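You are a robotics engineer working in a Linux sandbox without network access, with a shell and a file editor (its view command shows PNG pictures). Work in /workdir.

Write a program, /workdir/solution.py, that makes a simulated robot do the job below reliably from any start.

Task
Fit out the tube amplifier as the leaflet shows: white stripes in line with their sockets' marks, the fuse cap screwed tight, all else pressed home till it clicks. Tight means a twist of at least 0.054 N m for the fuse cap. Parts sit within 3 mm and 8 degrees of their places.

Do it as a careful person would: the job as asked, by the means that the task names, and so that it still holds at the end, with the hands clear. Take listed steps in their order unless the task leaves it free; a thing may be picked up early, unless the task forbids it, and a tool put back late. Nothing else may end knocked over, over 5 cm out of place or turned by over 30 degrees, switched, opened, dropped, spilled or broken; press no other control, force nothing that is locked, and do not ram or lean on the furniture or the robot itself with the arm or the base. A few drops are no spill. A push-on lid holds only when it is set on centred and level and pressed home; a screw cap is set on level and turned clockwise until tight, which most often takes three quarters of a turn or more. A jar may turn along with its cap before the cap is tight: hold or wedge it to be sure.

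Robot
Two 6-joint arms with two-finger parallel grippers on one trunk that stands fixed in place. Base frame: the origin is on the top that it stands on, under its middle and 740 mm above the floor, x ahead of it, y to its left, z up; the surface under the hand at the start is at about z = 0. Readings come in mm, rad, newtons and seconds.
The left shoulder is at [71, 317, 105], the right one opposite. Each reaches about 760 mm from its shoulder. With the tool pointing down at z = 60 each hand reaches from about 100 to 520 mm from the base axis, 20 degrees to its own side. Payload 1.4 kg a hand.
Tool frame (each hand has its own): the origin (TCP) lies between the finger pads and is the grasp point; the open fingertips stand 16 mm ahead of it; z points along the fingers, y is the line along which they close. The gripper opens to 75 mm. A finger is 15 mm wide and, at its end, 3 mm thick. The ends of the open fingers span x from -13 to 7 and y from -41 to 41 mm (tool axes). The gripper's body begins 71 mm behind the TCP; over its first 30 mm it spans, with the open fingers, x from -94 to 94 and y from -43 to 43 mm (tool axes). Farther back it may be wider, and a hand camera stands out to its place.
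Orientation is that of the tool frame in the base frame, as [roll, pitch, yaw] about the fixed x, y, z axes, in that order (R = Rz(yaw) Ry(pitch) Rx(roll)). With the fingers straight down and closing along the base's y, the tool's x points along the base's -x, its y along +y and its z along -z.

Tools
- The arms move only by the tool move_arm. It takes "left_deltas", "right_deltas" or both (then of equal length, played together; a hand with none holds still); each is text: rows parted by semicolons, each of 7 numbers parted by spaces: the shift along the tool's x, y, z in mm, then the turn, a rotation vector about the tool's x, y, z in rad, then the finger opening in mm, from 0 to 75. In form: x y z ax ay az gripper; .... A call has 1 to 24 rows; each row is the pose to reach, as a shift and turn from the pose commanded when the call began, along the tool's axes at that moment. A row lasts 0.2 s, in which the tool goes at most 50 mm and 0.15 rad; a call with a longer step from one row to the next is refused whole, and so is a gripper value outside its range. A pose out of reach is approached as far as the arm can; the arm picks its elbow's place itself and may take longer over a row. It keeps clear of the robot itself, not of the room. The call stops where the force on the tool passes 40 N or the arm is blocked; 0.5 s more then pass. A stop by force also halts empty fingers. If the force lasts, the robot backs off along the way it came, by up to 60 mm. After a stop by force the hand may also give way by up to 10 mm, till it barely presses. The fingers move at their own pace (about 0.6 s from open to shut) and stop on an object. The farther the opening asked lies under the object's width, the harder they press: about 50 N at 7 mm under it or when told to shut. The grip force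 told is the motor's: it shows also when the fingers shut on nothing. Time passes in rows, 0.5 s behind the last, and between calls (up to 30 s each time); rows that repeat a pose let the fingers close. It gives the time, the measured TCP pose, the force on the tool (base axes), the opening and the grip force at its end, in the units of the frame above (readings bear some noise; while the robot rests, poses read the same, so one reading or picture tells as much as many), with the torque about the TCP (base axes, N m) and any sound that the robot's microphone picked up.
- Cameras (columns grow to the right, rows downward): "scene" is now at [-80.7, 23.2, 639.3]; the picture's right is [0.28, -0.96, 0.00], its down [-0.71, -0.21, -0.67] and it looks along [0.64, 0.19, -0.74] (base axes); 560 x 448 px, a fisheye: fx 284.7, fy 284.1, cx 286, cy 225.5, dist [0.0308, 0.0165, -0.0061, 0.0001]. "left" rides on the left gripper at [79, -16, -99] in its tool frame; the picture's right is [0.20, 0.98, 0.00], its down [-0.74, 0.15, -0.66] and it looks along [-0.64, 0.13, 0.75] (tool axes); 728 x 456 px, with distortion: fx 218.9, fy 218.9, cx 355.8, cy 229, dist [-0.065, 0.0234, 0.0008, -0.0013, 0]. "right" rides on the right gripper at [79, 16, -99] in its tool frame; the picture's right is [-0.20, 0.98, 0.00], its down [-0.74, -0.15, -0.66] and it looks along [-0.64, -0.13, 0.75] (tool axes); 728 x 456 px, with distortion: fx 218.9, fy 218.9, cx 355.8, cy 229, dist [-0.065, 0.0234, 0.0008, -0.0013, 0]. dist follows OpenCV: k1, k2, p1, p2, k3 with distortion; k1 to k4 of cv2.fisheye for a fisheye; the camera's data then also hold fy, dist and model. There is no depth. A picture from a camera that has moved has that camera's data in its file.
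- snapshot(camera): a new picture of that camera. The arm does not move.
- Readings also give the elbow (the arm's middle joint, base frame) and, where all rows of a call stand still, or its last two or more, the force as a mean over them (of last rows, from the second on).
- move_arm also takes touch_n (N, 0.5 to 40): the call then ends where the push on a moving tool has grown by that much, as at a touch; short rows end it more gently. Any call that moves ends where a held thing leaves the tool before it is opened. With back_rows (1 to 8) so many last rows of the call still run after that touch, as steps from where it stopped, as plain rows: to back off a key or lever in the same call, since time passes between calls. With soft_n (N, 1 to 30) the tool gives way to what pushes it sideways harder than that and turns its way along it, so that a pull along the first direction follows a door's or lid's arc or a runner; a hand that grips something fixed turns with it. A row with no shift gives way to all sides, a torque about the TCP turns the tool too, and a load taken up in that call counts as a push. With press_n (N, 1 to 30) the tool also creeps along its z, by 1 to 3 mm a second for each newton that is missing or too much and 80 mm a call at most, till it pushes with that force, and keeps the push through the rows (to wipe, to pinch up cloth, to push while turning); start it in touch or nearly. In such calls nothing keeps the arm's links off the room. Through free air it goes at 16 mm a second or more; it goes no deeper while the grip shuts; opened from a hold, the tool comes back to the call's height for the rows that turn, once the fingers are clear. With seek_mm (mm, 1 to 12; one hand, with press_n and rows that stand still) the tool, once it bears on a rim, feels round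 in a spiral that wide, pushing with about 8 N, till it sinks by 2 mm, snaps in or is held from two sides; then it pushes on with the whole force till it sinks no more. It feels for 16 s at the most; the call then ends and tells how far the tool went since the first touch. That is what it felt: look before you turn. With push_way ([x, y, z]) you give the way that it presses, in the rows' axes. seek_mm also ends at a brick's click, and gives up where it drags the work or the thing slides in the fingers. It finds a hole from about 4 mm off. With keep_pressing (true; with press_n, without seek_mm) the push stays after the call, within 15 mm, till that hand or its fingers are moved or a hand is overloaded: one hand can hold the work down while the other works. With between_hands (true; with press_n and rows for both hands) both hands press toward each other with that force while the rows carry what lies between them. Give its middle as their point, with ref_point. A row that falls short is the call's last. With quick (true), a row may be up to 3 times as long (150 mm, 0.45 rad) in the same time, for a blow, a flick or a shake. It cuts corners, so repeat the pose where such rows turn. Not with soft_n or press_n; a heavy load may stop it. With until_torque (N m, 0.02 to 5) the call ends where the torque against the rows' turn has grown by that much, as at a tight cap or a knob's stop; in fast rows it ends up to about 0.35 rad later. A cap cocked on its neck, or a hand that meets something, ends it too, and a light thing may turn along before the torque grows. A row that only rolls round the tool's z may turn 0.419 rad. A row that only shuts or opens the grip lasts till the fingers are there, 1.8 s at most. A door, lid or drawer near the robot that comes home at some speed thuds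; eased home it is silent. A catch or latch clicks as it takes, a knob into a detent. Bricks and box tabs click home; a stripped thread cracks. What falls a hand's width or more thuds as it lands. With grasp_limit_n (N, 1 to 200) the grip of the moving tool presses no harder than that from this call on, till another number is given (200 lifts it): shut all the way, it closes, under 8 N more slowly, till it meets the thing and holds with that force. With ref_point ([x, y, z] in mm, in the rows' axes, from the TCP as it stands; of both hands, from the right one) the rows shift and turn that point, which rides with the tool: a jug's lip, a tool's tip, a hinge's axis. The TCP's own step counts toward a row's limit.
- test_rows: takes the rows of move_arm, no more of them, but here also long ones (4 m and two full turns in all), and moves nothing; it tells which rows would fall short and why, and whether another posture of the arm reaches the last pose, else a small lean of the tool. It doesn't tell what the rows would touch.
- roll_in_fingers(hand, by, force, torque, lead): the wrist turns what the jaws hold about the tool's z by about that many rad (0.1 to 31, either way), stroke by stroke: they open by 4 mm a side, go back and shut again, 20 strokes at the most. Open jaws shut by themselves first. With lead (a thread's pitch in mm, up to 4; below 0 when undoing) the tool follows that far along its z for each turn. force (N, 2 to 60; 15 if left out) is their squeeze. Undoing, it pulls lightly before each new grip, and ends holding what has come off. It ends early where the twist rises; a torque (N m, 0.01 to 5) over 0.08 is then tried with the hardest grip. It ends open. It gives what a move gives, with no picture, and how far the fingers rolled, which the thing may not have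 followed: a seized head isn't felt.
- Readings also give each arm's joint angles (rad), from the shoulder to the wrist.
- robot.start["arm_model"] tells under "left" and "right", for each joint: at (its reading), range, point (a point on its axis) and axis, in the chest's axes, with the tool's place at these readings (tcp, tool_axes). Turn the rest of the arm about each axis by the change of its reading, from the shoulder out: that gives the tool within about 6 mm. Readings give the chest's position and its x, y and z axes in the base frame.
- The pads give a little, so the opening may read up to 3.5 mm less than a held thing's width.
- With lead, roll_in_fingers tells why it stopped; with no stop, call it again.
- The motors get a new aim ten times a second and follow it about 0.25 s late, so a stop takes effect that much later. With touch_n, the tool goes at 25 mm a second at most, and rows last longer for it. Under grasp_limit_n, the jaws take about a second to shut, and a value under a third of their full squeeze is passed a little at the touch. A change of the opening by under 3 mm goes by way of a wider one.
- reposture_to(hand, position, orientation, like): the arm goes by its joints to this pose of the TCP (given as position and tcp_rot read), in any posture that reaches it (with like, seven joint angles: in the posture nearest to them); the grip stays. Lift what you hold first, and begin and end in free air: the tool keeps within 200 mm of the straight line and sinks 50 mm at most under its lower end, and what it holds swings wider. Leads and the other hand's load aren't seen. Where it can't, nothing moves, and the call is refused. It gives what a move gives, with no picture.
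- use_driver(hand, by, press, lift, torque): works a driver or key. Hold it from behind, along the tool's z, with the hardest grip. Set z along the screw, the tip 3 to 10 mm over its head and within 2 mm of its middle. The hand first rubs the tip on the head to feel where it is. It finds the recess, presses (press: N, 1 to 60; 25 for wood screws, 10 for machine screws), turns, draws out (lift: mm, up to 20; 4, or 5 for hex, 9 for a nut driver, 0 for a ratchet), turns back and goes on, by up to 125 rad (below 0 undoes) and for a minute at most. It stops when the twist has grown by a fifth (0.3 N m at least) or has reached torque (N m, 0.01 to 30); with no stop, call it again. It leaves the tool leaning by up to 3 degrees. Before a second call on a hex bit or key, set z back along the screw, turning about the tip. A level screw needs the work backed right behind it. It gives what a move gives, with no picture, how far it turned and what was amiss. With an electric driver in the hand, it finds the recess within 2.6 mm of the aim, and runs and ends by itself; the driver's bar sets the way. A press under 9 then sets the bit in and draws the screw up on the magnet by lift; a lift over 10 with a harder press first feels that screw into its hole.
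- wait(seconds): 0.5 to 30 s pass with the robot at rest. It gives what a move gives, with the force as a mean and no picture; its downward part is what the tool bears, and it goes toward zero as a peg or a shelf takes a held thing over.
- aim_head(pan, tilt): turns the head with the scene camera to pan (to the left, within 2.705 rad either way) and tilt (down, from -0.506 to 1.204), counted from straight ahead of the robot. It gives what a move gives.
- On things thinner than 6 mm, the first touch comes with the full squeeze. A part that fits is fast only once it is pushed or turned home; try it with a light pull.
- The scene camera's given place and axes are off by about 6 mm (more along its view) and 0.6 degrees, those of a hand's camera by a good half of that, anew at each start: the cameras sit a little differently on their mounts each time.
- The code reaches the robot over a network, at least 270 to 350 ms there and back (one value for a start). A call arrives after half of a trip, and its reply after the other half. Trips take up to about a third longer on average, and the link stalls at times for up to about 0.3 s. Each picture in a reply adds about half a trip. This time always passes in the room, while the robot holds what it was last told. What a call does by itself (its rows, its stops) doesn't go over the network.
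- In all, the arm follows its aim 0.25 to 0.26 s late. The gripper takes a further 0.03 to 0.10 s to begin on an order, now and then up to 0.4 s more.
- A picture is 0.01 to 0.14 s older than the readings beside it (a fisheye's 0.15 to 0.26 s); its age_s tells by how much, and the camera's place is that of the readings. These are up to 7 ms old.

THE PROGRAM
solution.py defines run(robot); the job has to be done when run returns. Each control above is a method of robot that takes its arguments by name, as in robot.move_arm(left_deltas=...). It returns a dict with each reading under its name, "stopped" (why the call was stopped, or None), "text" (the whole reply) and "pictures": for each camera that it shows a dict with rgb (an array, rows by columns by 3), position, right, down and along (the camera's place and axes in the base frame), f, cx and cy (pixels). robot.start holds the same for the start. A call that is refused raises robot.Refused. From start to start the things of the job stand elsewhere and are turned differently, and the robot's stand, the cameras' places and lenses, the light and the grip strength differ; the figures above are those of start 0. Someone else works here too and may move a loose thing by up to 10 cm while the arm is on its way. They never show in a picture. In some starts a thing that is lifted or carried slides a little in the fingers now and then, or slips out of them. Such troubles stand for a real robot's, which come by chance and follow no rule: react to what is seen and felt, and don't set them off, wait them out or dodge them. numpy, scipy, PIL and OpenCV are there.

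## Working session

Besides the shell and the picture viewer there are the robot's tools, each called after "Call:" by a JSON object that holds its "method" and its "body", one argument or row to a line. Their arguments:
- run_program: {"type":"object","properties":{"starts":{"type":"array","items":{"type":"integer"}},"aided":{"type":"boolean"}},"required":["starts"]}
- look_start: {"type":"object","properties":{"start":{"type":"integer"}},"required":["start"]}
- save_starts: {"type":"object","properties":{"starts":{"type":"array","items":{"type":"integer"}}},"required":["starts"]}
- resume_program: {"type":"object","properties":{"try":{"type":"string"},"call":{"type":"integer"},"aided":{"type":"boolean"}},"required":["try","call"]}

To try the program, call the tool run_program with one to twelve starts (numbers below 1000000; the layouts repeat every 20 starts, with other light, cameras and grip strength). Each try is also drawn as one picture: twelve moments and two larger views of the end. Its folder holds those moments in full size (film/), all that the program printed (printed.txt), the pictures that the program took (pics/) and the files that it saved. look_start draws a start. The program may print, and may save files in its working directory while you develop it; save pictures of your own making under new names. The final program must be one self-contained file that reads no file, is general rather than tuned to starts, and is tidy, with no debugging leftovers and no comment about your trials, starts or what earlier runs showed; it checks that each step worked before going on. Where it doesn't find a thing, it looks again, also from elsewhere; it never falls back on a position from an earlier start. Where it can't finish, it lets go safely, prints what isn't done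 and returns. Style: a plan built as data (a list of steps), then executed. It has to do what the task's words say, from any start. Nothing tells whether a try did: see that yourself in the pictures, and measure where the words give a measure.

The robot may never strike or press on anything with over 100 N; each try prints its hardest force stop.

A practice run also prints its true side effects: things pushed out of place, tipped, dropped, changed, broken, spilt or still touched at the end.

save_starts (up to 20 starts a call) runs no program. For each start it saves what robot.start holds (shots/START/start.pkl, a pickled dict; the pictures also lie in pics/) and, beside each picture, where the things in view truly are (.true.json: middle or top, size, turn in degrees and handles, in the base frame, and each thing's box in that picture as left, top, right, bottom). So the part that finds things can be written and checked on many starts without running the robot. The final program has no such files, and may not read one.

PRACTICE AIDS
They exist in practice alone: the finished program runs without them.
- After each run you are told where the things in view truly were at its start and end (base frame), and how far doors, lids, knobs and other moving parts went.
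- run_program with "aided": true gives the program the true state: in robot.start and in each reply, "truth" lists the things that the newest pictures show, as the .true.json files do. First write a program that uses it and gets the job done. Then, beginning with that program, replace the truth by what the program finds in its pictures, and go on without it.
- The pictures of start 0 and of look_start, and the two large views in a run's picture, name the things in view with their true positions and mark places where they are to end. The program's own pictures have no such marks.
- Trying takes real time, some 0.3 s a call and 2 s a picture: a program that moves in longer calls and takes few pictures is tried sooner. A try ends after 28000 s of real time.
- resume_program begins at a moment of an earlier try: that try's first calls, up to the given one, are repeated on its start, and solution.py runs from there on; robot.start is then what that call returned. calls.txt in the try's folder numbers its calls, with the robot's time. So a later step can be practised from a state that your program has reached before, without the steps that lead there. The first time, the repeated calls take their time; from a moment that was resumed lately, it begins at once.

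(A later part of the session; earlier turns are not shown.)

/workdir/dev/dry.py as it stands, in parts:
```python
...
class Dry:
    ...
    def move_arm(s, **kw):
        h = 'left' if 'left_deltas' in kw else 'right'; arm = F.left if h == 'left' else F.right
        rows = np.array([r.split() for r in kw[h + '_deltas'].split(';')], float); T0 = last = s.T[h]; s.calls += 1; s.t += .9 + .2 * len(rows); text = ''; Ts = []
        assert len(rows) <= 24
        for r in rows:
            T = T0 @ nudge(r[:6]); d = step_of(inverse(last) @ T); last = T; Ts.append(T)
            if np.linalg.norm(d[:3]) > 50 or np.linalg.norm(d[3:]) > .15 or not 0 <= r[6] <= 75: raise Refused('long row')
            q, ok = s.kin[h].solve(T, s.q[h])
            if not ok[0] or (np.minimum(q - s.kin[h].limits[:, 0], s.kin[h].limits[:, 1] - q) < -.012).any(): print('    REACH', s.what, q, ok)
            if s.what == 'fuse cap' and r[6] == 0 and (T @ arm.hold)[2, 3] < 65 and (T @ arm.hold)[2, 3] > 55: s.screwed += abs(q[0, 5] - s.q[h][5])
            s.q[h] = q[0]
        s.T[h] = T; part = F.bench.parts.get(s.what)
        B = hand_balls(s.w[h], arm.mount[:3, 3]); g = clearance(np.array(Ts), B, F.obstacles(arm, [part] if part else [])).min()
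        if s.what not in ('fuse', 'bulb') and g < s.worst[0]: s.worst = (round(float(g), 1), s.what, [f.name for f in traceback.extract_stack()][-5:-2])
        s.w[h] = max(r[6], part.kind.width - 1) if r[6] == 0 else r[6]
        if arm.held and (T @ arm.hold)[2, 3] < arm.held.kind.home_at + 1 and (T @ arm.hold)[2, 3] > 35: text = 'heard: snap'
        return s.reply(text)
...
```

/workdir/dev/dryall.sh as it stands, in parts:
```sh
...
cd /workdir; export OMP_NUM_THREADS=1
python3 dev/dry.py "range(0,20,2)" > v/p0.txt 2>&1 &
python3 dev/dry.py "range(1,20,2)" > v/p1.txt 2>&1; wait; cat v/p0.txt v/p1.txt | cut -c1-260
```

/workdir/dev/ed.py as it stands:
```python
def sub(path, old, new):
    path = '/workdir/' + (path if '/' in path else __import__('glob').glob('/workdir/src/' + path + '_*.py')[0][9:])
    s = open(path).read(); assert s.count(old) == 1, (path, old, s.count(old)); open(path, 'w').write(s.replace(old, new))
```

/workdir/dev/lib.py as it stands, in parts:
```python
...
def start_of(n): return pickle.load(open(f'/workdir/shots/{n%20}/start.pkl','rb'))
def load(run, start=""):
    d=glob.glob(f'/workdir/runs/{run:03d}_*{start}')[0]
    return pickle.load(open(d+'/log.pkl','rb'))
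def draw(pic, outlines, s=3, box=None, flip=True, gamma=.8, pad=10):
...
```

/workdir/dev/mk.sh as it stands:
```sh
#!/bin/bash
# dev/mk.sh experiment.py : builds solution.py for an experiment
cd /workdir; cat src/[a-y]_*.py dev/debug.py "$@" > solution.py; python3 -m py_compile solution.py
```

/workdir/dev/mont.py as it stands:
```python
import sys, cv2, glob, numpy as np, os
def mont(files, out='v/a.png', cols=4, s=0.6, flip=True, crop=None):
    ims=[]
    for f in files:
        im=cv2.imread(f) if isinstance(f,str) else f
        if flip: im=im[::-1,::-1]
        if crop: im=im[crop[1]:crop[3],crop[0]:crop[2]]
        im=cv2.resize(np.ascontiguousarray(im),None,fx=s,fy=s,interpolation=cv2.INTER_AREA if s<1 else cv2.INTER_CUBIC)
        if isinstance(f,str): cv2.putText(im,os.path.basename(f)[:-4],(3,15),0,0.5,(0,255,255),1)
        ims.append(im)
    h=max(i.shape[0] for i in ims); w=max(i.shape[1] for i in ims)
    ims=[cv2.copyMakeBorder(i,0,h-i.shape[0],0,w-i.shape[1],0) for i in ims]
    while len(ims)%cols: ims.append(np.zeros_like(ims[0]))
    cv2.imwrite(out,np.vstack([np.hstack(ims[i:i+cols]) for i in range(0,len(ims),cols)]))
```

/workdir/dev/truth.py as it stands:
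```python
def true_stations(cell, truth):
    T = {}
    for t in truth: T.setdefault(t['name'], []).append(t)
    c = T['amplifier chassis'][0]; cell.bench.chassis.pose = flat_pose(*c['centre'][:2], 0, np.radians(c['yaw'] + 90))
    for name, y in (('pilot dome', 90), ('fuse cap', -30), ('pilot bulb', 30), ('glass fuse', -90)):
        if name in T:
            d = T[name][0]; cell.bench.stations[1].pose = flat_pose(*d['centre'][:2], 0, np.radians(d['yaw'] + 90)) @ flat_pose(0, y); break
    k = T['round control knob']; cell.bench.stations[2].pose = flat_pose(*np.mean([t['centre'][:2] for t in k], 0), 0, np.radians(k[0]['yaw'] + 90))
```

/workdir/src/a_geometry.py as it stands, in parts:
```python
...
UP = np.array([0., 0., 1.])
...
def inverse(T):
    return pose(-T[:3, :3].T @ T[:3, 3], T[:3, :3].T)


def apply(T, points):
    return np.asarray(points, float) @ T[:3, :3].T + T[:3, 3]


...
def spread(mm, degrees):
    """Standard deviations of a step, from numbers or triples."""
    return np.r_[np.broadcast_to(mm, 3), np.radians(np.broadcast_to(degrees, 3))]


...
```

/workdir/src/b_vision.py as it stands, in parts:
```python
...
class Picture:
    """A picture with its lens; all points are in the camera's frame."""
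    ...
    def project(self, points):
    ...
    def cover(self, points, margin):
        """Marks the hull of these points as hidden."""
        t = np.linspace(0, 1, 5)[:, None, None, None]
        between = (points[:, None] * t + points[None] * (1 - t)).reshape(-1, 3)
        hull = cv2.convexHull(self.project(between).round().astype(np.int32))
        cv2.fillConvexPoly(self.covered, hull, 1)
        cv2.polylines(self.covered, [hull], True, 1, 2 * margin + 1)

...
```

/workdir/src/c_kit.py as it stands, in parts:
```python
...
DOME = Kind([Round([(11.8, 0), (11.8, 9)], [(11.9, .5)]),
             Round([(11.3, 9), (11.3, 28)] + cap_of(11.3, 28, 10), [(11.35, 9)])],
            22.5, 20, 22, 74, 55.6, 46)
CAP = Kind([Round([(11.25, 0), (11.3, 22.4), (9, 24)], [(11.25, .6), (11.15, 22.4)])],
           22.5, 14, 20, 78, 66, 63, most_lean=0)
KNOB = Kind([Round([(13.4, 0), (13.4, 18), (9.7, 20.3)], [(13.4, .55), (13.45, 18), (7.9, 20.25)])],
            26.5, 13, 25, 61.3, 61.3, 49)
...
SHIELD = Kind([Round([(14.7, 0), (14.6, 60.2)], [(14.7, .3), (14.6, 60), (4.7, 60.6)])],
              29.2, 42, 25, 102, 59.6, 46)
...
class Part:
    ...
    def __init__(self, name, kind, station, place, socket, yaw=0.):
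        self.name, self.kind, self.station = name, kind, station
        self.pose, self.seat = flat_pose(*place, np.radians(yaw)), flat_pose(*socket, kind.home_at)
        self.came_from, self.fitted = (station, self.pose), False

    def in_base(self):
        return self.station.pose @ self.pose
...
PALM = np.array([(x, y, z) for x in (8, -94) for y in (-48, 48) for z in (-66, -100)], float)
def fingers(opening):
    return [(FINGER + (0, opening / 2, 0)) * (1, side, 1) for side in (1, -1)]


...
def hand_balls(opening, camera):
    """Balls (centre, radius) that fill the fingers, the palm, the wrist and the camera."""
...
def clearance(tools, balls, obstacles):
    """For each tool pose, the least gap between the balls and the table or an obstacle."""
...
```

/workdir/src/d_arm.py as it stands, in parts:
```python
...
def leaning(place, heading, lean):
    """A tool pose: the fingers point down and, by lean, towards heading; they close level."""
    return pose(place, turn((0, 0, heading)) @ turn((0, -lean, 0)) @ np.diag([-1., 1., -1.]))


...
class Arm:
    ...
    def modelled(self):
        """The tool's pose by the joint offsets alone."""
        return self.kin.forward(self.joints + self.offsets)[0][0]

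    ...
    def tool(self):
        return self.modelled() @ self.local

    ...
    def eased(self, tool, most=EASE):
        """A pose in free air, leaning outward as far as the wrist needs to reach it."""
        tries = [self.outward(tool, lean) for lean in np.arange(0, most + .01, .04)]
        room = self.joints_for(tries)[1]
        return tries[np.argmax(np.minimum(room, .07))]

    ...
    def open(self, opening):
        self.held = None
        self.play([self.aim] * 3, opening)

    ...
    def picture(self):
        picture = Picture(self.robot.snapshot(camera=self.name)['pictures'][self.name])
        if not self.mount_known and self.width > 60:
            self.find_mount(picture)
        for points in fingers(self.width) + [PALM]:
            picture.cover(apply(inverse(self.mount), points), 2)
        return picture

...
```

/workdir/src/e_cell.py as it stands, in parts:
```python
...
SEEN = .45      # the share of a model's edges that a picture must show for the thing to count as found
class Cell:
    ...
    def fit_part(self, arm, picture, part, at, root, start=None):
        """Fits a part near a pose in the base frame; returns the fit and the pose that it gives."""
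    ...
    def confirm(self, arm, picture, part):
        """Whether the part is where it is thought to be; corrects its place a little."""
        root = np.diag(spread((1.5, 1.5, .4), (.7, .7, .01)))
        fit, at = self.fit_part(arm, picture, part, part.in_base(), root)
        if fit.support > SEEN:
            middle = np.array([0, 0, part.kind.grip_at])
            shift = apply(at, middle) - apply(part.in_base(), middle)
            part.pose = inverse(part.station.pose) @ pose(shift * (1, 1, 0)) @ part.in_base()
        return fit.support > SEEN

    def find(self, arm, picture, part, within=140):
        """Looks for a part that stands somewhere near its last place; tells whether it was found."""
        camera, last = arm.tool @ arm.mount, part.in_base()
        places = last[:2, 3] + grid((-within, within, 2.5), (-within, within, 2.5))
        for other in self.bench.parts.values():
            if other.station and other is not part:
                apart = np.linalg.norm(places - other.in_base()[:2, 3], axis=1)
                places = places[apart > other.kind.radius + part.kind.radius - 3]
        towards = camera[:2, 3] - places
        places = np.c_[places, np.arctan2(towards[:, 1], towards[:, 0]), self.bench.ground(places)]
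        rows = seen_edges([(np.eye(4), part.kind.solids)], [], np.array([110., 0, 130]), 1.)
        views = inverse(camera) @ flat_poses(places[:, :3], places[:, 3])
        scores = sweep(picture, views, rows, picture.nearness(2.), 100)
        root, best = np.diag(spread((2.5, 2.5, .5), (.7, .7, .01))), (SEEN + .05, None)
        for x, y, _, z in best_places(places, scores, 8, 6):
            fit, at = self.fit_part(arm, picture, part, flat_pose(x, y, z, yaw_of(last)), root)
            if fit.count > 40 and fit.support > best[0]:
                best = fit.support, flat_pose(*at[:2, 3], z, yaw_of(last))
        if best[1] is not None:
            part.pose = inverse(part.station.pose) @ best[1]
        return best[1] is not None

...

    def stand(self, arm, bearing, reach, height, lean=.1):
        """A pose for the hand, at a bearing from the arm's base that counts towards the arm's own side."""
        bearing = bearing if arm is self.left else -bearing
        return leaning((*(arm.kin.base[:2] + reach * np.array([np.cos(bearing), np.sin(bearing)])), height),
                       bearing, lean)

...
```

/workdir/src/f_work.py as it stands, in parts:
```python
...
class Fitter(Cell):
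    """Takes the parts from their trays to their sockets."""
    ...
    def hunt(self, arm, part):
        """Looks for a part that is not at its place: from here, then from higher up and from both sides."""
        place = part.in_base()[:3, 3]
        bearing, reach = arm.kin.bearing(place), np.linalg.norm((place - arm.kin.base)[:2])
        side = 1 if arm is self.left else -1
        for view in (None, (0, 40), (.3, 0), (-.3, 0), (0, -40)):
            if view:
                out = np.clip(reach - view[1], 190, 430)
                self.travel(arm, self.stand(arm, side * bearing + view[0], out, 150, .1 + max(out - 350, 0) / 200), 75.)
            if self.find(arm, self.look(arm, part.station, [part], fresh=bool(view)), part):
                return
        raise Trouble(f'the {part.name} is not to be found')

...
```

```bash
cd /workdir && cut -c1-170 runs/016_start0/log.txt; echo; cut -c1-170 runs/016_start3/log.txt | grep -v travel | head -50; grep -v '^ ' runs/016_start13/log.txt | cut -c1-170
```

```text
[   0    0.0] locate chassis True [322.59 152.8 ] 0.0
[   0    0.0] locate left tray True [269.13 496.91] -3.2
[   0    0.0] locate right tray True [ 268.33 -229.93] -7.9
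[   2    5.8]   travel left [285. 476. 165.] heading 38 lean 6
[   4    8.4]    mount left True [  84.39  -13.35 -102.89]
[   4    8.4]    sight left left tray fresh support 0.69 n 1435 [-5.4  14.31 -2.17 -0.02 -3.7   0.17]
[   4    8.4]   travel left [246. 206. 165.] heading -27 lean 6
[   6   12.7]    sight left chassis fresh support 0.72 n 1019 [  9.44 -10.4   -1.47   0.28  -0.27  -0.04]
[   6   12.7]   travel right [ 279. -243.  165.] heading 15 lean 6
[   8   15.8]    mount right True [ 78.4   17.16 -99.79]
[   8   15.8]    sight right right tray fresh support 0.68 n 1307 [ 1.72 -1.02 -0.01 -2.6   3.13 -0.01]
[   8   15.8]   travel right [266.   2. 165.] heading 56 lean 9
[  10   19.7]    sight right chassis fresh support 0.71 n 823 [ -6.96 -18.87   4.77   0.1    1.16   0.32]
[  10   19.7]   travel right [ 213. -458.  190.] heading -46 lean 6
[  11   25.3] TAKE bulb
[  11   25.3]   travel left [274. 456.  65.] heading 36 lean 0
[  13   28.8]    sight left left tray fresh support 0.68 n 906 [ 0.67 -1.02  3.29 -0.06 -0.66  0.2 ]
[  13   28.8]       fit_part bulb support 0.55 n 59 [-1.99 -2.08 -0.11  0.08 -0.06  0.  ]
[  14   32.8]    approach miss [ 0.62 -0.96  0.15] sag [-1.84  0.5  -0.19 -0.05  0.48 -2.66]
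[  15   32.8]    sight left left tray  support 0.66 n 764 [ 0.15  0.8   0.27  0.02 -0.04 -0.27]
[  15   32.8]       fit_part bulb support 0.41 n 59 [-0.3  -1.07 -0.12  0.08  0.04 -0.  ]
[  17   35.6]    sight left left tray  support 0.66 n 892 [-0.47 -0.24 -0.48  0.02 -0.08  0.05]
[  17   35.6]       fit_part bulb support 0.40 n 88 [-2.75 -3.37 -0.22  0.   -0.19 -0.  ]
[  17   35.6]       fit_part bulb support 0.40 n 76 [ 0.33  1.03  0.03 -0.37 -0.36 -0.  ]
[  17   35.6]       fit_part bulb support 0.55 n 73 [-0.88 -0.94 -0.07 -0.02 -0.4  -0.  ]
[  17   35.6]       fit_part bulb support 0.50 n 73 [-0.18 -0.75 -0.15  0.05 -0.39  0.  ]
[  17   35.6]       fit_part bulb support 0.53 n 73 [ 0.33  0.27 -0.02 -0.15 -0.64  0.  ]
[  17   35.6]       fit_part bulb support 0.51 n 73 [-1.57  0.43  0.08  0.03 -0.1   0.  ]
[  17   35.6]       fit_part bulb support 0.50 n 88 [-1.17  0.05 -0.11 -0.42 -0.16  0.  ]
[  17   35.6]       fit_part bulb support 0.32 n 88 [ 1.07 -0.32  0.01 -0.23  0.02  0.  ]
[  17   35.6]    FIND bulb True [-40.79 -27.88   8.1 ]
[  17   35.6]   travel left [235. 462.  65.] heading 46 lean 0
[  19   38.9]    sight left left tray fresh support 0.72 n 907 [-0.    0.56  1.28  0.12 -0.5   0.03]
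[  19   38.9]       fit_part bulb support 0.37 n 73 [-0.5   1.35  0.03 -0.22 -0.18  0.  ]
[  20   38.9]    sight left left tray  support 0.71 n 908 [ 0.03  0.02  0.01 -0.01 -0.   -0.  ]
[  20   38.9]       fit_part bulb support 0.50 n 71 [-1.48 -0.02 -0.08  0.08  0.21 -0.  ]
[  20   38.9]       fit_part bulb support 0.55 n 75 [-0.35 -0.09 -0.04 -0.02  0.12 -0.  ]
[  20   38.9]       fit_part bulb support 0.41 n 80 [ 1.47  1.42  0.13  0.52  0.23 -0.  ]
[  20   38.9]       fit_part bulb support 0.50 n 48 [-2.25  0.42 -0.07  0.13 -0.12  0.  ]
[  20   38.9]       fit_part bulb support 0.38 n 73 [-0.97  0.49 -0.04  0.15  0.2   0.  ]
[  20   38.9]       fit_part bulb support 0.34 n 77 [-1.41 -0.95 -0.09  0.07 -0.06  0.  ]
[  20   38.9]       fit_part bulb support 0.43 n 88 [2.27 2.27 0.18 0.17 0.17 0.  ]
[  20   38.9]       fit_part bulb support 0.39 n 87 [ 0.09  0.03 -0.03 -0.06  0.   -0.  ]
[  20   38.9]    FIND bulb True [-43.78 -25.63   8.1 ]
[  20   38.9]   travel left [232. 464.  65.] heading 46 lean 0
[  22   41.9]    sight left left tray fresh support 0.70 n 906 [-0.09  0.51  0.99  0.08 -0.51 -0.08]
[  22   41.9]       fit_part bulb support 0.56 n 77 [-0.17  0.06 -0.02 -0.04  0.09  0.  ]
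[  23   45.9]    approach miss [-1.31  0.23 -0.95] sag [-0.3   0.3  -2.61  1.39 -0.6  -0.41]
[  24   45.9]    sight left left tray  support 0.69 n 836 [ 0.33 -0.38  0.71  0.02  0.19 -0.02]
[  24   45.9]       fit_part bulb support 0.46 n 77 [-0.55 -1.1  -0.1  -0.03 -0.02 -0.  ]
[  25   49.1]    approach miss [-0.35  0.18 -0.14] sag [ 2.29  0.46 -3.16  1.78  2.55  2.7 ]
[  26   52.5]    shut: width 0.0 force 6.8
[  26   52.5]    TROUBLE in take : the fingers did not get the bulb
[  26   52.5] END cpu 5

[   0    0.0] locate chassis True [369.84 179.11] 12.0
[   0    0.0] locate left tray True [266.8  499.97] -2.3
[   0    0.0] locate right tray True [ 262.73 -226.71] 0.5
[   4    8.7]    mount left True [ 79.04 -15.87 -98.3 ]
[   4    8.7]    sight left left tray fresh support 0.75 n 1412 [-2.34  2.51  0.67  1.07  1.76  2.28]
[   6   12.6]    sight left chassis fresh support 0.77 n 1003 [ 1.5   7.59 -1.44 -0.45  0.45  0.5 ]
[   8   15.4]    mount right True [ 72.93  19.58 -98.49]
[   8   15.4]    sight right right tray fresh support 0.76 n 1238 [ 5.72  4.4  -1.41  1.16 -0.69 -1.49]
[  10   19.1]    sight right chassis fresh support 0.81 n 956 [ 3.52  2.77  3.66  0.57  0.33 -0.1 ]
[  11   24.9] TAKE bulb
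[  13   29.2]    sight left left tray fresh support 0.74 n 915 [-1.   -2.45  0.59  0.4   0.25  0.53]
[  13   29.2]       fit_part bulb support 0.58 n 59 [ 0.43 -0.68 -0.04 -0.17 -0.31 -0.  ]
[  14   33.2]    approach miss [-0.3   0.38 -0.87] sag [ 0.67 -0.82 -1.24  1.96 -0.63  0.2 ]
[  15   33.2]    sight left left tray  support 0.72 n 763 [ 0.2  -0.02 -0.53  0.03 -0.05 -0.16]
[  15   33.2]       fit_part bulb support 0.43 n 59 [ 0.03  0.73 -0.   -0.11 -0.12  0.  ]
[  17   35.9]    sight left left tray  support 0.73 n 876 [-0.4   0.3   0.49 -0.01 -0.05 -0.04]
[  17   35.9]       fit_part bulb support 0.56 n 88 [-0.66 -0.1  -0.04  0.05  0.08  0.  ]
[  17   35.9]       fit_part bulb support 0.49 n 73 [ 0.18 -1.03 -0.12 -0.01  0.13  0.  ]
[  17   35.9]       fit_part bulb support 0.55 n 73 [-0.39 -0.56 -0.06  0.05  0.22 -0.  ]
[  17   35.9]       fit_part bulb support 0.50 n 73 [-0.59  2.52 -0.05 -0.27 -0.45 -0.  ]
[  17   35.9]       fit_part bulb support 0.44 n 73 [ 0.36 -0.5  -0.09  0.01 -0.24 -0.  ]
[  17   35.9]       fit_part bulb support 0.42 n 88 [ 4.23  4.95  0.47 -0.    0.13 -0.  ]
[  17   35.9]       fit_part bulb support 0.39 n 88 [-2.   -2.73 -0.26 -0.31 -0.42  0.  ]
[  17   35.9]       fit_part bulb support 0.39 n 88 [ 1.65  2.23  0.15 -0.34 -0.33  0.  ]
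[  17   35.9]    FIND bulb True [ -2.76 -33.3   15.8 ]
[  19   38.4]    sight left left tray fresh support 0.73 n 877 [-0.86  0.12  0.35  0.24  0.05 -0.  ]
[  19   38.4]       fit_part bulb support 0.51 n 88 [ 0.38  0.01 -0.04 -0.12 -0.07 -0.  ]
[  20   42.4]    approach miss [-0.74  0.3  -0.06] sag [ 1.28 -1.11 -1.26  1.11 -2.55 -1.13]
[  21   42.4]    sight left left tray  support 0.73 n 800 [ 0.66 -1.47 -0.38  0.08  0.04  0.16]
[  21   42.4]       fit_part bulb support 0.44 n 88 [-0.69 -0.64 -0.08  0.07 -0.16 -0.  ]
[  23   45.2]    sight left left tray  support 0.75 n 895 [-0.45  0.6   0.47  0.02  0.    0.01]
[  23   45.2]       fit_part bulb support 0.53 n 88 [-0.13  0.16 -0.08  0.   -0.05 -0.  ]
[  23   45.2]       fit_part bulb support 0.49 n 88 [-0.2  -0.75  0.02 -0.05 -0.   -0.  ]
[  23   45.2]       fit_part bulb support 0.57 n 73 [-0.45 -0.56 -0.08 -0.15 -0.43  0.  ]
[  23   45.2]       fit_part bulb support 0.59 n 73 [ 0.66 -1.79 -0.05 -0.06 -0.32 -0.  ]
[  23   45.2]       fit_part bulb support 0.48 n 73 [ 0.29  0.94 -0.08  0.07 -0.1   0.  ]
[  23   45.2]       fit_part bulb support 0.39 n 88 [-0.8  -1.52 -0.11 -0.29 -0.4   0.  ]
[  23   45.2]       fit_part bulb support 0.37 n 88 [ 0.57  1.53  0.12 -0.42 -0.29  0.  ]
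[  23   45.2]       fit_part bulb support 0.39 n 88 [ 1.87  2.57  0.2  -0.36 -0.32  0.  ]
[  23   45.2]    FIND bulb True [-40.2   -8.89   8.1 ]
[  25   48.2]    sight left left tray fresh support 0.73 n 976 [-0.16 -2.13  0.72  0.28  0.25  0.21]
[  25   48.2]       fit_part bulb support 0.40 n 73 [-2.82  0.86 -0.11 -0.04 -0.16  0.01]
[  26   48.2]    sight left left tray  support 0.74 n 976 [ 0.01  0.01  0.03  0.   -0.01 -0.  ]
[  26   48.2]       fit_part bulb support 0.51 n 88 [-1.35  0.48  0.05 -0.03  0.03  0.  ]
[  26   48.2]       fit_part bulb support 0.54 n 73 [ 0.16  0.3   0.02 -0.13 -0.21 -0.  ]
[  26   48.2]       fit_part bulb support 0.45 n 88 [ 0.1   0.95 -0.06  0.02 -0.03 -0.  ]
[  26   48.2]       fit_part bulb support 0.47 n 88 [ 1.41 -0.28  0.09 -0.14  0.05  0.  ]
[  26   48.2]       fit_part bulb support 0.46 n 73 [-0.52 -0.99 -0.05 -0.09  0.11 -0.  ]
[  26   48.2]       fit_part bulb support 0.46 n 88 [ 1.87 -0.61  0.14  0.05  0.02  0.  ]
[  26   48.2]       fit_part bulb support 0.46 n 78 [ 3.13 -0.1   0.22 -0.2   0.07  0.  ]
[   0    0.0] locate chassis True [352.49 154.26] 2.3
[   0    0.0] locate left tray True [272.64 443.08] -0.2
[   0    0.0] locate right tray True [ 268.06 -289.68] -1.8
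[   2    5.8]   travel left [287. 428. 165.] heading 30 lean 6
[   5    9.4]    mount left True [ 78.79 -15.91 -99.12]
[   5    9.4]    sight left left tray fresh support 0.76 n 1481 [-11.95  -5.57   0.31   2.07   0.54  -0.36]
[   5    9.4]   travel left [274. 205. 165.] heading -24 lean 6
[   7   13.3]    sight left chassis fresh support 0.77 n 986 [-4.9  11.55  1.03 -0.45  0.69 -0.15]
[   7   13.3]   travel right [ 278. -292.  165.] heading 2 lean 6
[   9   16.3]    mount right True [  77.47   17.9  -100.5 ]
[   9   16.3]    sight right right tray fresh support 0.70 n 1297 [-8.41  2.54 -0.8  -1.05 -2.95 -1.51]
[   9   16.3]   travel right [282.  -7. 165.] heading 53 lean 10
[  11   20.4]    sight right chassis fresh support 0.73 n 809 [ 7.46  0.31  4.19  0.14  0.14 -0.05]
[  11   20.4]   travel right [ 213. -458.  190.] heading -46 lean 6
[  11   20.4]    TROUBLE in travel : a place is out of the right hand's reach
[  11   20.4] Traceback (most recent call last):
<run_path>.Trouble: a place is out of the right hand's reach

[  11   20.4] END cpu 4
```

```bash
cd /workdir && cat >> dev/lib.py <<'E'

def rundir(run, start): return '/workdir/runs/%03d_start%d' % (run, start)
def shots_of(run, start): return {s['n']: s for s in pickle.load(open(rundir(run, start) + '/log.pkl', 'rb'))[1]}
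def picture_of(run, start, s, cover=True):
    f = rundir(run, start) + '/pics/%03d_%s' % (s['n'], s['hand'])
    d = json.load(open(f + '.json')); d['rgb'] = cv2.imread(f + '.png')[..., ::-1].copy(); p = Picture(d)
    if cover:
        for points in fingers(s['width']) + [PALM]: p.cover(apply(inverse(s['mount']), points), 2)
    return p
class Stub: pass
def restore(run, start, s):
    """A Fitter in the state of a logged picture."""
    r = Stub(); r.start = start_of(start); F = Fitter(r); arm = F.left if s['hand'] == 'left' else F.right
    for st, T in zip(F.bench.stations, s['stations']): st.pose = T
    for name, (st, T) in s['parts'].items():
        p = F.bench.parts[name]; p.pose = T; p.station = next((x for x in F.bench.stations if x.name == st), None)
    arm.mount, arm.mount_known, arm.width, arm.joints, arm.offsets = s['mount'], True, s['width'], s['joints'], s['offsets']
    arm.local = inverse(arm.modelled()) @ s['tool']; arm.held = s['held'] and F.bench.parts[s['held']]; arm.hold, arm.taken = s['hold'], s['taken']
    return F, arm, picture_of(run, start, s)
def label(im, text):
    cv2.putText(im, text, (3, 14), 0, .45, (0, 255, 255), 1); return im
E
cat > dev/fits.py <<'E'
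# dev/fits.py run start n,n,... : draws the first (or k-th) part fit of those pictures
exec(open('dev/lib.py').read())
ims=[]
for spec in sys.argv[2:]:
    start, ns = spec.split(':'); run=int(sys.argv[1]); start=int(start); S=shots_of(run,start)
    for n in ns.split(','):
        n,k=(n+'.0').split('.')[:2]; s=S[int(n)]; F,arm,pic=restore(run,start,s)
        name,at,found,sup=s['fits'][int(k)]; part=F.bench.parts[name]
        fit,_=F.fit_part(arm,pic,part,found,np.diag(spread(.01,.01)))
        c=pic.project(apply(inverse(arm.tool@arm.mount)@found,part.kind.height/2*UP)).astype(int); r=int(os.environ.get('R',45))
        box=(max(c[0]-r,0),max(c[1]-r,0),c[0]+r,c[1]+r)
        for o in ([],[(fit.outline.pixels,fit.weight)]): ims.append(label(draw(pic,o,180/r,box),'%d:%s %s %.2f'%(start,n,name,sup)))
mont(ims,'v/a.png',4,1,False)
E
export OMP_NUM_THREADS=1; python3 dev/fits.py 16 0:13,15,17,22 3:13,15
```

```text
Traceback (most recent call last):
  File "/workdir/dev/fits.py", line 7, in <module>
    n,k=(n+'.0').split('.')[:2]; s=S[int(n)]; F,arm,pic=restore(run,start,s)
                                                        ~~~~~~~^^^^^^^^^^^^^
  File "<string>", line 40, in restore
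  File "<string>", line 27, in picture_of
FileNotFoundError: [Errno 2] No such file or directory: '/workdir/runs/016_start0/pics/013_left.json'
```

View /workdir/v/a.png

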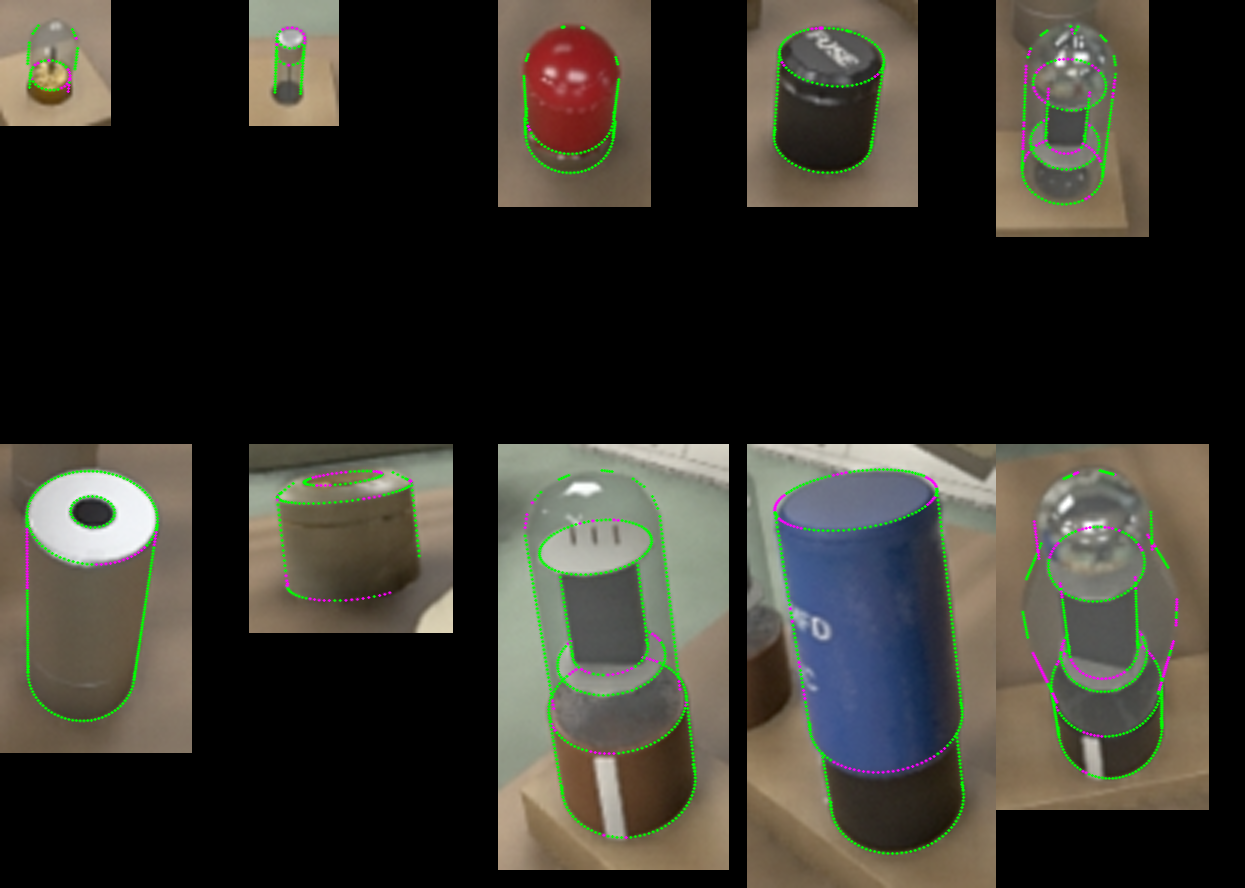

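```bash
cd /workdir && ls runs/016_start0/pics | grep png | tr '\n' ' '; cat runs/016_start0/calls.txt | tr '\n' ';' | cut -c1-900; python3 - <<'E'
import pickle
C,S=pickle.load(open('/workdir/runs/016_start0/log.pkl','rb'))
print([(c[0],c[1],c[3].get('time')) for c in C]); print(C[3][3].keys())
E
```

```text
000_left.png 000_right.png 000_scene.png 005_left.png 008_left.png 010_right.png 013_right.png 017_left.png 020_left.png 022_left.png 025_left.png 026_left.png 028_left.png 031_left.png 1 3.7 s move_arm;2 5.8 s move_arm;3 8.4 s move_arm;4 8.8 s snapshot;5 12.7 s move_arm;6 13.1 s snapshot;7 15.8 s move_arm;8 16.1 s snapshot;9 19.7 s move_arm;10 20.0 s snapshot;11 25.3 s move_arm;12 28.8 s move_arm;13 29.2 s snapshot;14 32.8 s move_arm;15 33.1 s snapshot;16 35.6 s move_arm;17 35.9 s snapshot;18 38.9 s move_arm;19 39.2 s snapshot;20 39.8 s snapshot;21 41.9 s move_arm;22 42.2 s snapshot;23 45.9 s move_arm;24 46.2 s snapshot;25 49.1 s move_arm;26 52.5 s move_arm;
[(1, 'move_arm', 3.7), (2, 'move_arm', 5.8), (3, 'move_arm', 8.4), (4, 'snapshot', None), (5, 'move_arm', 12.7), (6, 'snapshot', None), (7, 'move_arm', 15.8), (8, 'snapshot', None), (9, 'move_arm', 19.7), (10, 'snapshot', None), (11, 'move_arm', 25.3), (12, 'move_arm', 28.8), (13, 'snapshot', None), (14, 'move_arm', 32.8), (15, 'snapshot', None), (16, 'move_arm', 35.6), (17, 'snapshot', None), (18, 'move_arm', 38.9), (19, 'snapshot', None), (20, 'snapshot', None), (21, 'move_arm', 41.9), (22, 'snapshot', None), (23, 'move_arm', 45.9), (24, 'snapshot', None), (25, 'move_arm', 49.1), (26, 'move_arm', 52.5)]
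dict_keys(['stopped', 'taken'])
```

```bash
cd /workdir && python3 - <<'E'
exec(open('/workdir/dev/ed.py').read())
sub('dev/lib.py',"""    f = rundir(run, start) + '/pics/%03d_%s' % (s['n'], s['hand'])
""","""    d = rundir(run, start); ns = [int(l.split()[0]) for l in open(d + '/calls.txt') if 'snapshot' in l]
    fs = sorted((f for f in os.listdir(d + '/pics') if f.endswith('.png') and not f.startswith('000_')), key=lambda f: int(f.split('_')[0]))
    f = d + '/pics/' + fs[ns.index(s['n'])][:-4]
""")
E
export OMP_NUM_THREADS=1; python3 dev/fits.py 16 0:13,15,17,22 3:13,15
```

```text
(no output)
```

View /workdir/v/a.png

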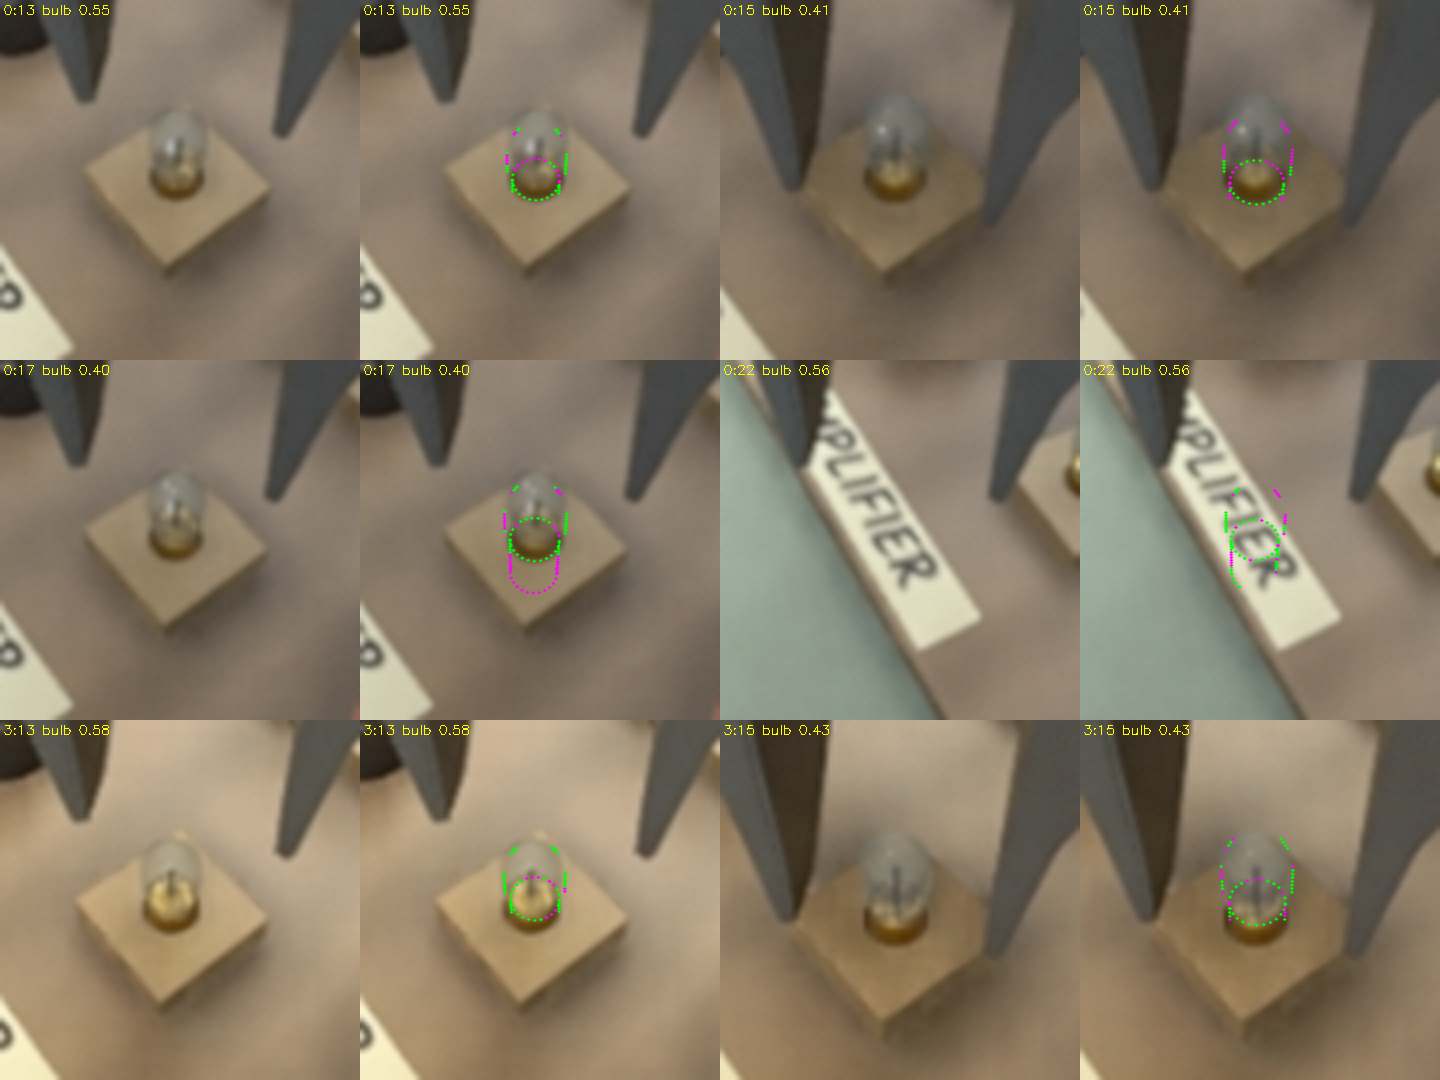

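```bash
cd /workdir && python3 - <<'E'
exec(open('/workdir/dev/ed.py').read())
sub('e','''        if fit.support > SEEN:
            middle =''','''        if part.in_holder:
            return fit.support > .3
        if fit.support > SEEN:
            middle =''')
sub('e','''            part.pose = inverse(part.station.pose) @ best[1]
''','''            part.pose, part.in_holder = inverse(part.station.pose) @ best[1], False
''')
sub('c','''        self.came_from, self.fitted = (station, self.pose), False
''','''        self.came_from, self.fitted = (station, self.pose), False
        self.in_holder = kind not in (DOME, CAP, KNOB, SHIELD)
''')
sub('e','''    def stand(self, arm, bearing, reach, height, lean=.1):''','''    def stand(self, arm, bearing, reach, height):''')
sub('e','''        return leaning((*(arm.kin.base[:2] + reach * np.array([np.cos(bearing), np.sin(bearing)])), height),
                       bearing, lean)''','''        x, y = arm.kin.base[:2] + reach * np.array([np.cos(bearing), np.sin(bearing)])
        return arm.eased(leaning((x, y, height), bearing, .1), .9)''')
sub('e','''reach, height,
                                                .1 + max(reach - 350, 0) / 250), 75.)''','''reach, height), 75.)''')
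sub('f',''', out, 150, .1 + max(out - 350, 0) / 200), 75.)''',''', out, 150), 75.)''')
sub('d',"return tries[np.argmax(np.minimum(room, .07))]","return tries[np.argmax(np.minimum(room, .08))]")
sub('dev/dry.py',"g = clearance(np.array(Ts), B,","g = clearance(np.array(Ts), hand_balls(min(s.w[h], max(r[6], 1)) if r[6] else s.w[h], arm.mount[:3, 3]),")
E
export OMP_NUM_THREADS=1; python3 dev/dry.py "[8,13]"; dev/mk.sh
```

```text
8 ok sim 853 calls 331 pics 107 worst gap (1.8, 'fuse cap', ['<module>', 'screw_on']) cpu 11
13 ok sim 848 calls 331 pics 107 worst gap (1.8, 'fuse cap', ['<module>', 'screw_on']) cpu 11
```

Call:
{"method": "run_program", "body": {
  "starts": [0,3,9,13],
  "aided": true
}}

```text
start 0: the program ran to its end; ended at 84 s after 37 calls; force stops 0; side effects: am pilot is still touched; picture: runs/017_start0/film.png
truly, at the start (base frame, mm): amplifier chassis middle [326.0, 152.0, 54.0], turned -90.0 degrees; glass fuse middle [273.0, 583.0, 24.0], turned -93.0 degrees; pilot bulb middle [267.0, 463.0, 22.0], turned -93.0 degrees; fuse cap middle [270.0, 523.0, 20.0], turned -93.0 degrees; pilot dome middle [263.0, 403.0, 27.0], turned -93.0 degrees; round control knob middle [274.0, -190.0, 18.0], turned -98.0 degrees; round control knob middle [262.0, -269.0, 18.0], turned -98.0 degrees; small tube middle [342.0, 559.0, 38.0], turned -93.0 degrees; small tube middle [338.0, 489.0, 38.0], turned -93.0 degrees; small tube middle [334.0, 419.0, 38.0], turned -93.0 degrees; tube shield middle [412.0, 555.0, 38.0], turned -93.0 degrees; tube shield middle [408.0, 485.0, 38.0], turned -93.0 degrees; tube shield middle [404.0, 415.0, 38.0], turned -93.0 degrees; rectifier tube middle [365.0, -157.0, 54.0], turned -63.0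 degrees; can capacitor middle [356.0, -217.0, 54.0], turned -148.0 degrees; output tube middle [348.0, -271.0, 64.0], turned -123.0 degrees
truly, at the end (base frame, mm): amplifier chassis middle [326.0, 152.0, 54.0], turned -90.0 degrees; pilot bulb middle [278.0, 191.0, 90.0], turned -158.0 degrees; fuse cap middle [270.0, 523.0, 20.0], turned -93.0 degrees; pilot dome middle [263.0, 403.0, 27.0], turned -93.0 degrees; round control knob middle [274.0, -190.0, 18.0], turned -98.0 degrees; round control knob middle [262.0, -269.0, 18.0], turned -98.0 degrees; small tube middle [342.0, 558.0, 38.0], turned -93.0 degrees; small tube middle [338.0, 489.0, 38.0], turned -93.0 degrees; small tube middle [334.0, 419.0, 38.0], turned -93.0 degrees; tube shield middle [412.0, 554.0, 38.0], turned -93.0 degrees; tube shield middle [408.0, 485.0, 38.0], turned -93.0 degrees; tube shield middle [404.0, 415.0, 38.0], turned -93.0 degrees; rectifier tube middle [365.0, -157.0, 54.0], turned -63.0 degrees; can capacitor middle [356.0, -217.0, 54.0], turned -148.0 degrees; output tube middle [348.0, -271.0, 64.0], turned -123.0 degrees; output tube middle [340.0, -326.0, 64.0], turned -38.0 degrees
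bulb a place is out of the left hand's reach
ended at 37 83.0

start 3: the program ran to its end; ended at 64 s after 29 calls; force stops 0; side effects: am pilot is still touched; picture: runs/017_start3/film.png
truly, at the start (base frame, mm): amplifier chassis middle [374.0, 175.0, 54.0], turned -77.0 degrees; glass fuse middle [269.0, 581.0, 24.0], turned -92.0 degrees; fuse cap middle [267.0, 521.0, 20.0], turned -92.0 degrees; pilot dome middle [263.0, 401.0, 27.0], turned -92.0 degrees; round control knob middle [269.0, -191.0, 18.0], turned -89.0 degrees; round control knob middle [270.0, -271.0, 18.0], turned -89.0 degrees; small tube middle [338.0, 559.0, 38.0], turned -92.0 degrees; small tube middle [336.0, 489.0, 38.0], turned -92.0 degrees; small tube middle [334.0, 419.0, 38.0], turned -92.0 degrees; tube shield middle [408.0, 557.0, 38.0], turned -92.0 degrees; tube shield middle [406.0, 487.0, 38.0], turned -92.0 degrees; tube shield middle [404.0, 417.0, 38.0], turned -92.0 degrees; rectifier tube middle [354.0, -145.0, 54.0], turned -54.0 degrees; can capacitor middle [354.0, -205.0, 54.0], turned -139.0 degrees; output tube middle [355.0, -260.0, 64.0], turned -114.0 degrees; output tube middle [355.0, -315.0, 64.0], turned -29.0 degrees
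truly, at the end (base frame, mm): amplifier chassis middle [374.0, 175.0, 54.0], turned -77.0 degrees; pilot bulb middle [317.0, 202.0, 71.0], turned -145.0 degrees; fuse cap middle [267.0, 521.0, 20.0], turned -92.0 degrees; pilot dome middle [263.0, 401.0, 27.0], turned -92.0 degrees; round control knob middle [269.0, -191.0, 18.0], turned -89.0 degrees; round control knob middle [270.0, -271.0, 18.0], turned -89.0 degrees; small tube middle [338.0, 559.0, 38.0], turned -92.0 degrees; small tube middle [336.0, 489.0, 38.0], turned -92.0 degrees; small tube middle [334.0, 419.0, 38.0], turned -92.0 degrees; tube shield middle [408.0, 557.0, 38.0], turned -92.0 degrees; tube shield middle [406.0, 487.0, 38.0], turned -92.0 degrees; tube shield middle [404.0, 417.0, 38.0], turned -92.0 degrees; rectifier tube middle [354.0, -145.0, 54.0], turned -54.0 degrees; can capacitor middle [354.0, -205.0, 54.0], turned -139.0 degrees; output tube middle [355.0, -260.0, 64.0], turned -114.0 degrees; output tube middle [355.0, -315.0, 64.0], turned -29.0 degrees
bulb left hand out of reach, approached as far as the arm can
ended at 29 63.5

start 9: the program ran to its end; ended at 196 s after 91 calls; force stops 0; side effects: am jewel is still touched; am chassis is still touched; picture: runs/017_start9/film.png
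truly, at the start (base frame, mm): amplifier chassis middle [309.0, 174.0, 54.0], turned -107.0 degrees; glass fuse middle [208.0, 575.0, 24.0], turned -90.0 degrees; pilot bulb middle [209.0, 455.0, 22.0], turned -90.0 degrees; fuse cap middle [209.0, 515.0, 20.0], turned -90.0 degrees; pilot dome middle [210.0, 395.0, 27.0], turned -90.0 degrees; round control knob middle [226.0, -178.0, 18.0], turned -96.0 degrees; round control knob middle [217.0, -258.0, 18.0], turned -96.0 degrees; small tube middle [278.0, 556.0, 38.0], turned -90.0 degrees; small tube middle [279.0, 486.0, 38.0], turned -90.0 degrees; small tube middle [280.0, 416.0, 38.0], turned -90.0 degrees; tube shield middle [348.0, 557.0, 38.0], turned -90.0 degrees; tube shield middle [349.0, 487.0, 38.0], turned -90.0 degrees; tube shield middle [350.0, 417.0, 38.0], turned -90.0 degrees; rectifier tube middle [315.0, -142.0, 54.0], turned -61.0 degrees; can capacitor middle [309.0, -202.0, 54.0], turned -146.0 degrees; output tube middle [303.0, -257.0, 64.0], turned -121.0 degrees
truly, at the end (base frame, mm): amplifier chassis middle [309.0, 174.0, 54.0], turned -107.0 degrees; glass fuse middle [283.0, 297.0, 62.0], turned -147.0 degrees; fuse cap middle [209.0, 515.0, 20.0], turned -89.0 degrees; pilot dome middle [271.0, 232.0, 91.0], turned -134.0 degrees; round control knob middle [226.0, -178.0, 18.0], turned -96.0 degrees; round control knob middle [217.0, -258.0, 18.0], turned -96.0 degrees; small tube middle [278.0, 556.0, 38.0], turned -89.0 degrees; small tube middle [279.0, 486.0, 38.0], turned -89.0 degrees; small tube middle [280.0, 416.0, 38.0], turned -89.0 degrees; tube shield middle [348.0, 557.0, 38.0], turned -89.0 degrees; tube shield middle [349.0, 487.0, 38.0], turned -89.0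 degrees; tube shield middle [350.0, 417.0, 38.0], turned -89.0 degrees; rectifier tube middle [315.0, -142.0, 54.0], turned -61.0 degrees; can capacitor middle [309.0, -202.0, 54.0], turned -146.0 degrees; output tube middle [303.0, -257.0, 64.0], turned -121.0 degrees; output tube middle [297.0, -311.0, 64.0], turned -36.0 degrees
dome a place is out of the left hand's reach
ended at 91 195.3

start 13: the program ran to its end; ended at 1272 s after 601 calls; force stops 0; side effects: none; picture: runs/017_start13/film.png
truly, at the start (base frame, mm): amplifier chassis middle [344.0, 152.0, 54.0], turned -88.0 degrees; glass fuse middle [260.0, 530.0, 24.0], turned -90.0 degrees; pilot bulb middle [260.0, 410.0, 22.0], turned -90.0 degrees; fuse cap middle [260.0, 470.0, 20.0], turned -90.0 degrees; pilot dome middle [260.0, 350.0, 27.0], turned -90.0 degrees; round control knob middle [261.0, -252.0, 18.0], turned -92.0 degrees; round control knob middle [258.0, -332.0, 18.0], turned -92.0 degrees; small tube middle [330.0, 510.0, 38.0], turned -90.0 degrees; small tube middle [330.0, 440.0, 38.0], turned -90.0 degrees; small tube middle [330.0, 370.0, 38.0], turned -90.0 degrees; tube shield middle [400.0, 510.0, 38.0], turned -90.0 degrees; tube shield middle [400.0, 440.0, 38.0], turned -90.0 degrees; tube shield middle [400.0, 370.0, 38.0], turned -90.0 degrees; rectifier tube middle [347.0, -209.0, 54.0], turned -57.0 degrees; can capacitor middle [345.0, -269.0, 54.0], turned -142.0 degrees; output tube middle [343.0, -324.0, 64.0], turned -117.0 degrees
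truly, at the end (base frame, mm): amplifier chassis middle [344.0, 152.0, 54.0], turned -88.0 degrees; fuse cap middle [278.0, 260.0, 72.0], turned -74.0 degrees; pilot dome middle [281.0, 195.0, 65.0], turned -127.0 degrees; round control knob middle [284.0, 130.0, 59.0], turned -48.0 degrees; round control knob middle [286.0, 70.0, 59.0], turned -17.0 degrees; tube shield middle [329.0, 267.0, 76.0], turned -128.0 degrees; tube shield middle [331.0, 215.0, 76.0], turned -88.0 degrees; tube shield middle [333.0, 163.0, 76.0], turned -128.0 degrees; rectifier tube middle [396.0, 184.0, 91.0], turned -95.0 degrees; can capacitor middle [399.0, 125.0, 91.0], turned -88.0 degrees; output tube middle [342.0, 107.0, 101.0], turned -82.0 degrees; output tube middle [336.0, 44.0, 101.0], turned -87.0 degrees; amplifier parts board middle [360.0, 440.0, 10.0], turned -90.0 degrees; amplifier parts board middle [345.0, -294.0, 11.0], turned -92.0 degrees; toaster browning dial middle [130.0, 782.0, 38.0], turned to 100.0 degrees (shut 0.0, open 250.0)
truly, parts that move: toaster browning dial turns from 0 (shut) to 250 (open) degrees: 100 at the start, 100 to 100 on the way, 100 at the end
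ended at 601 1271.8
```

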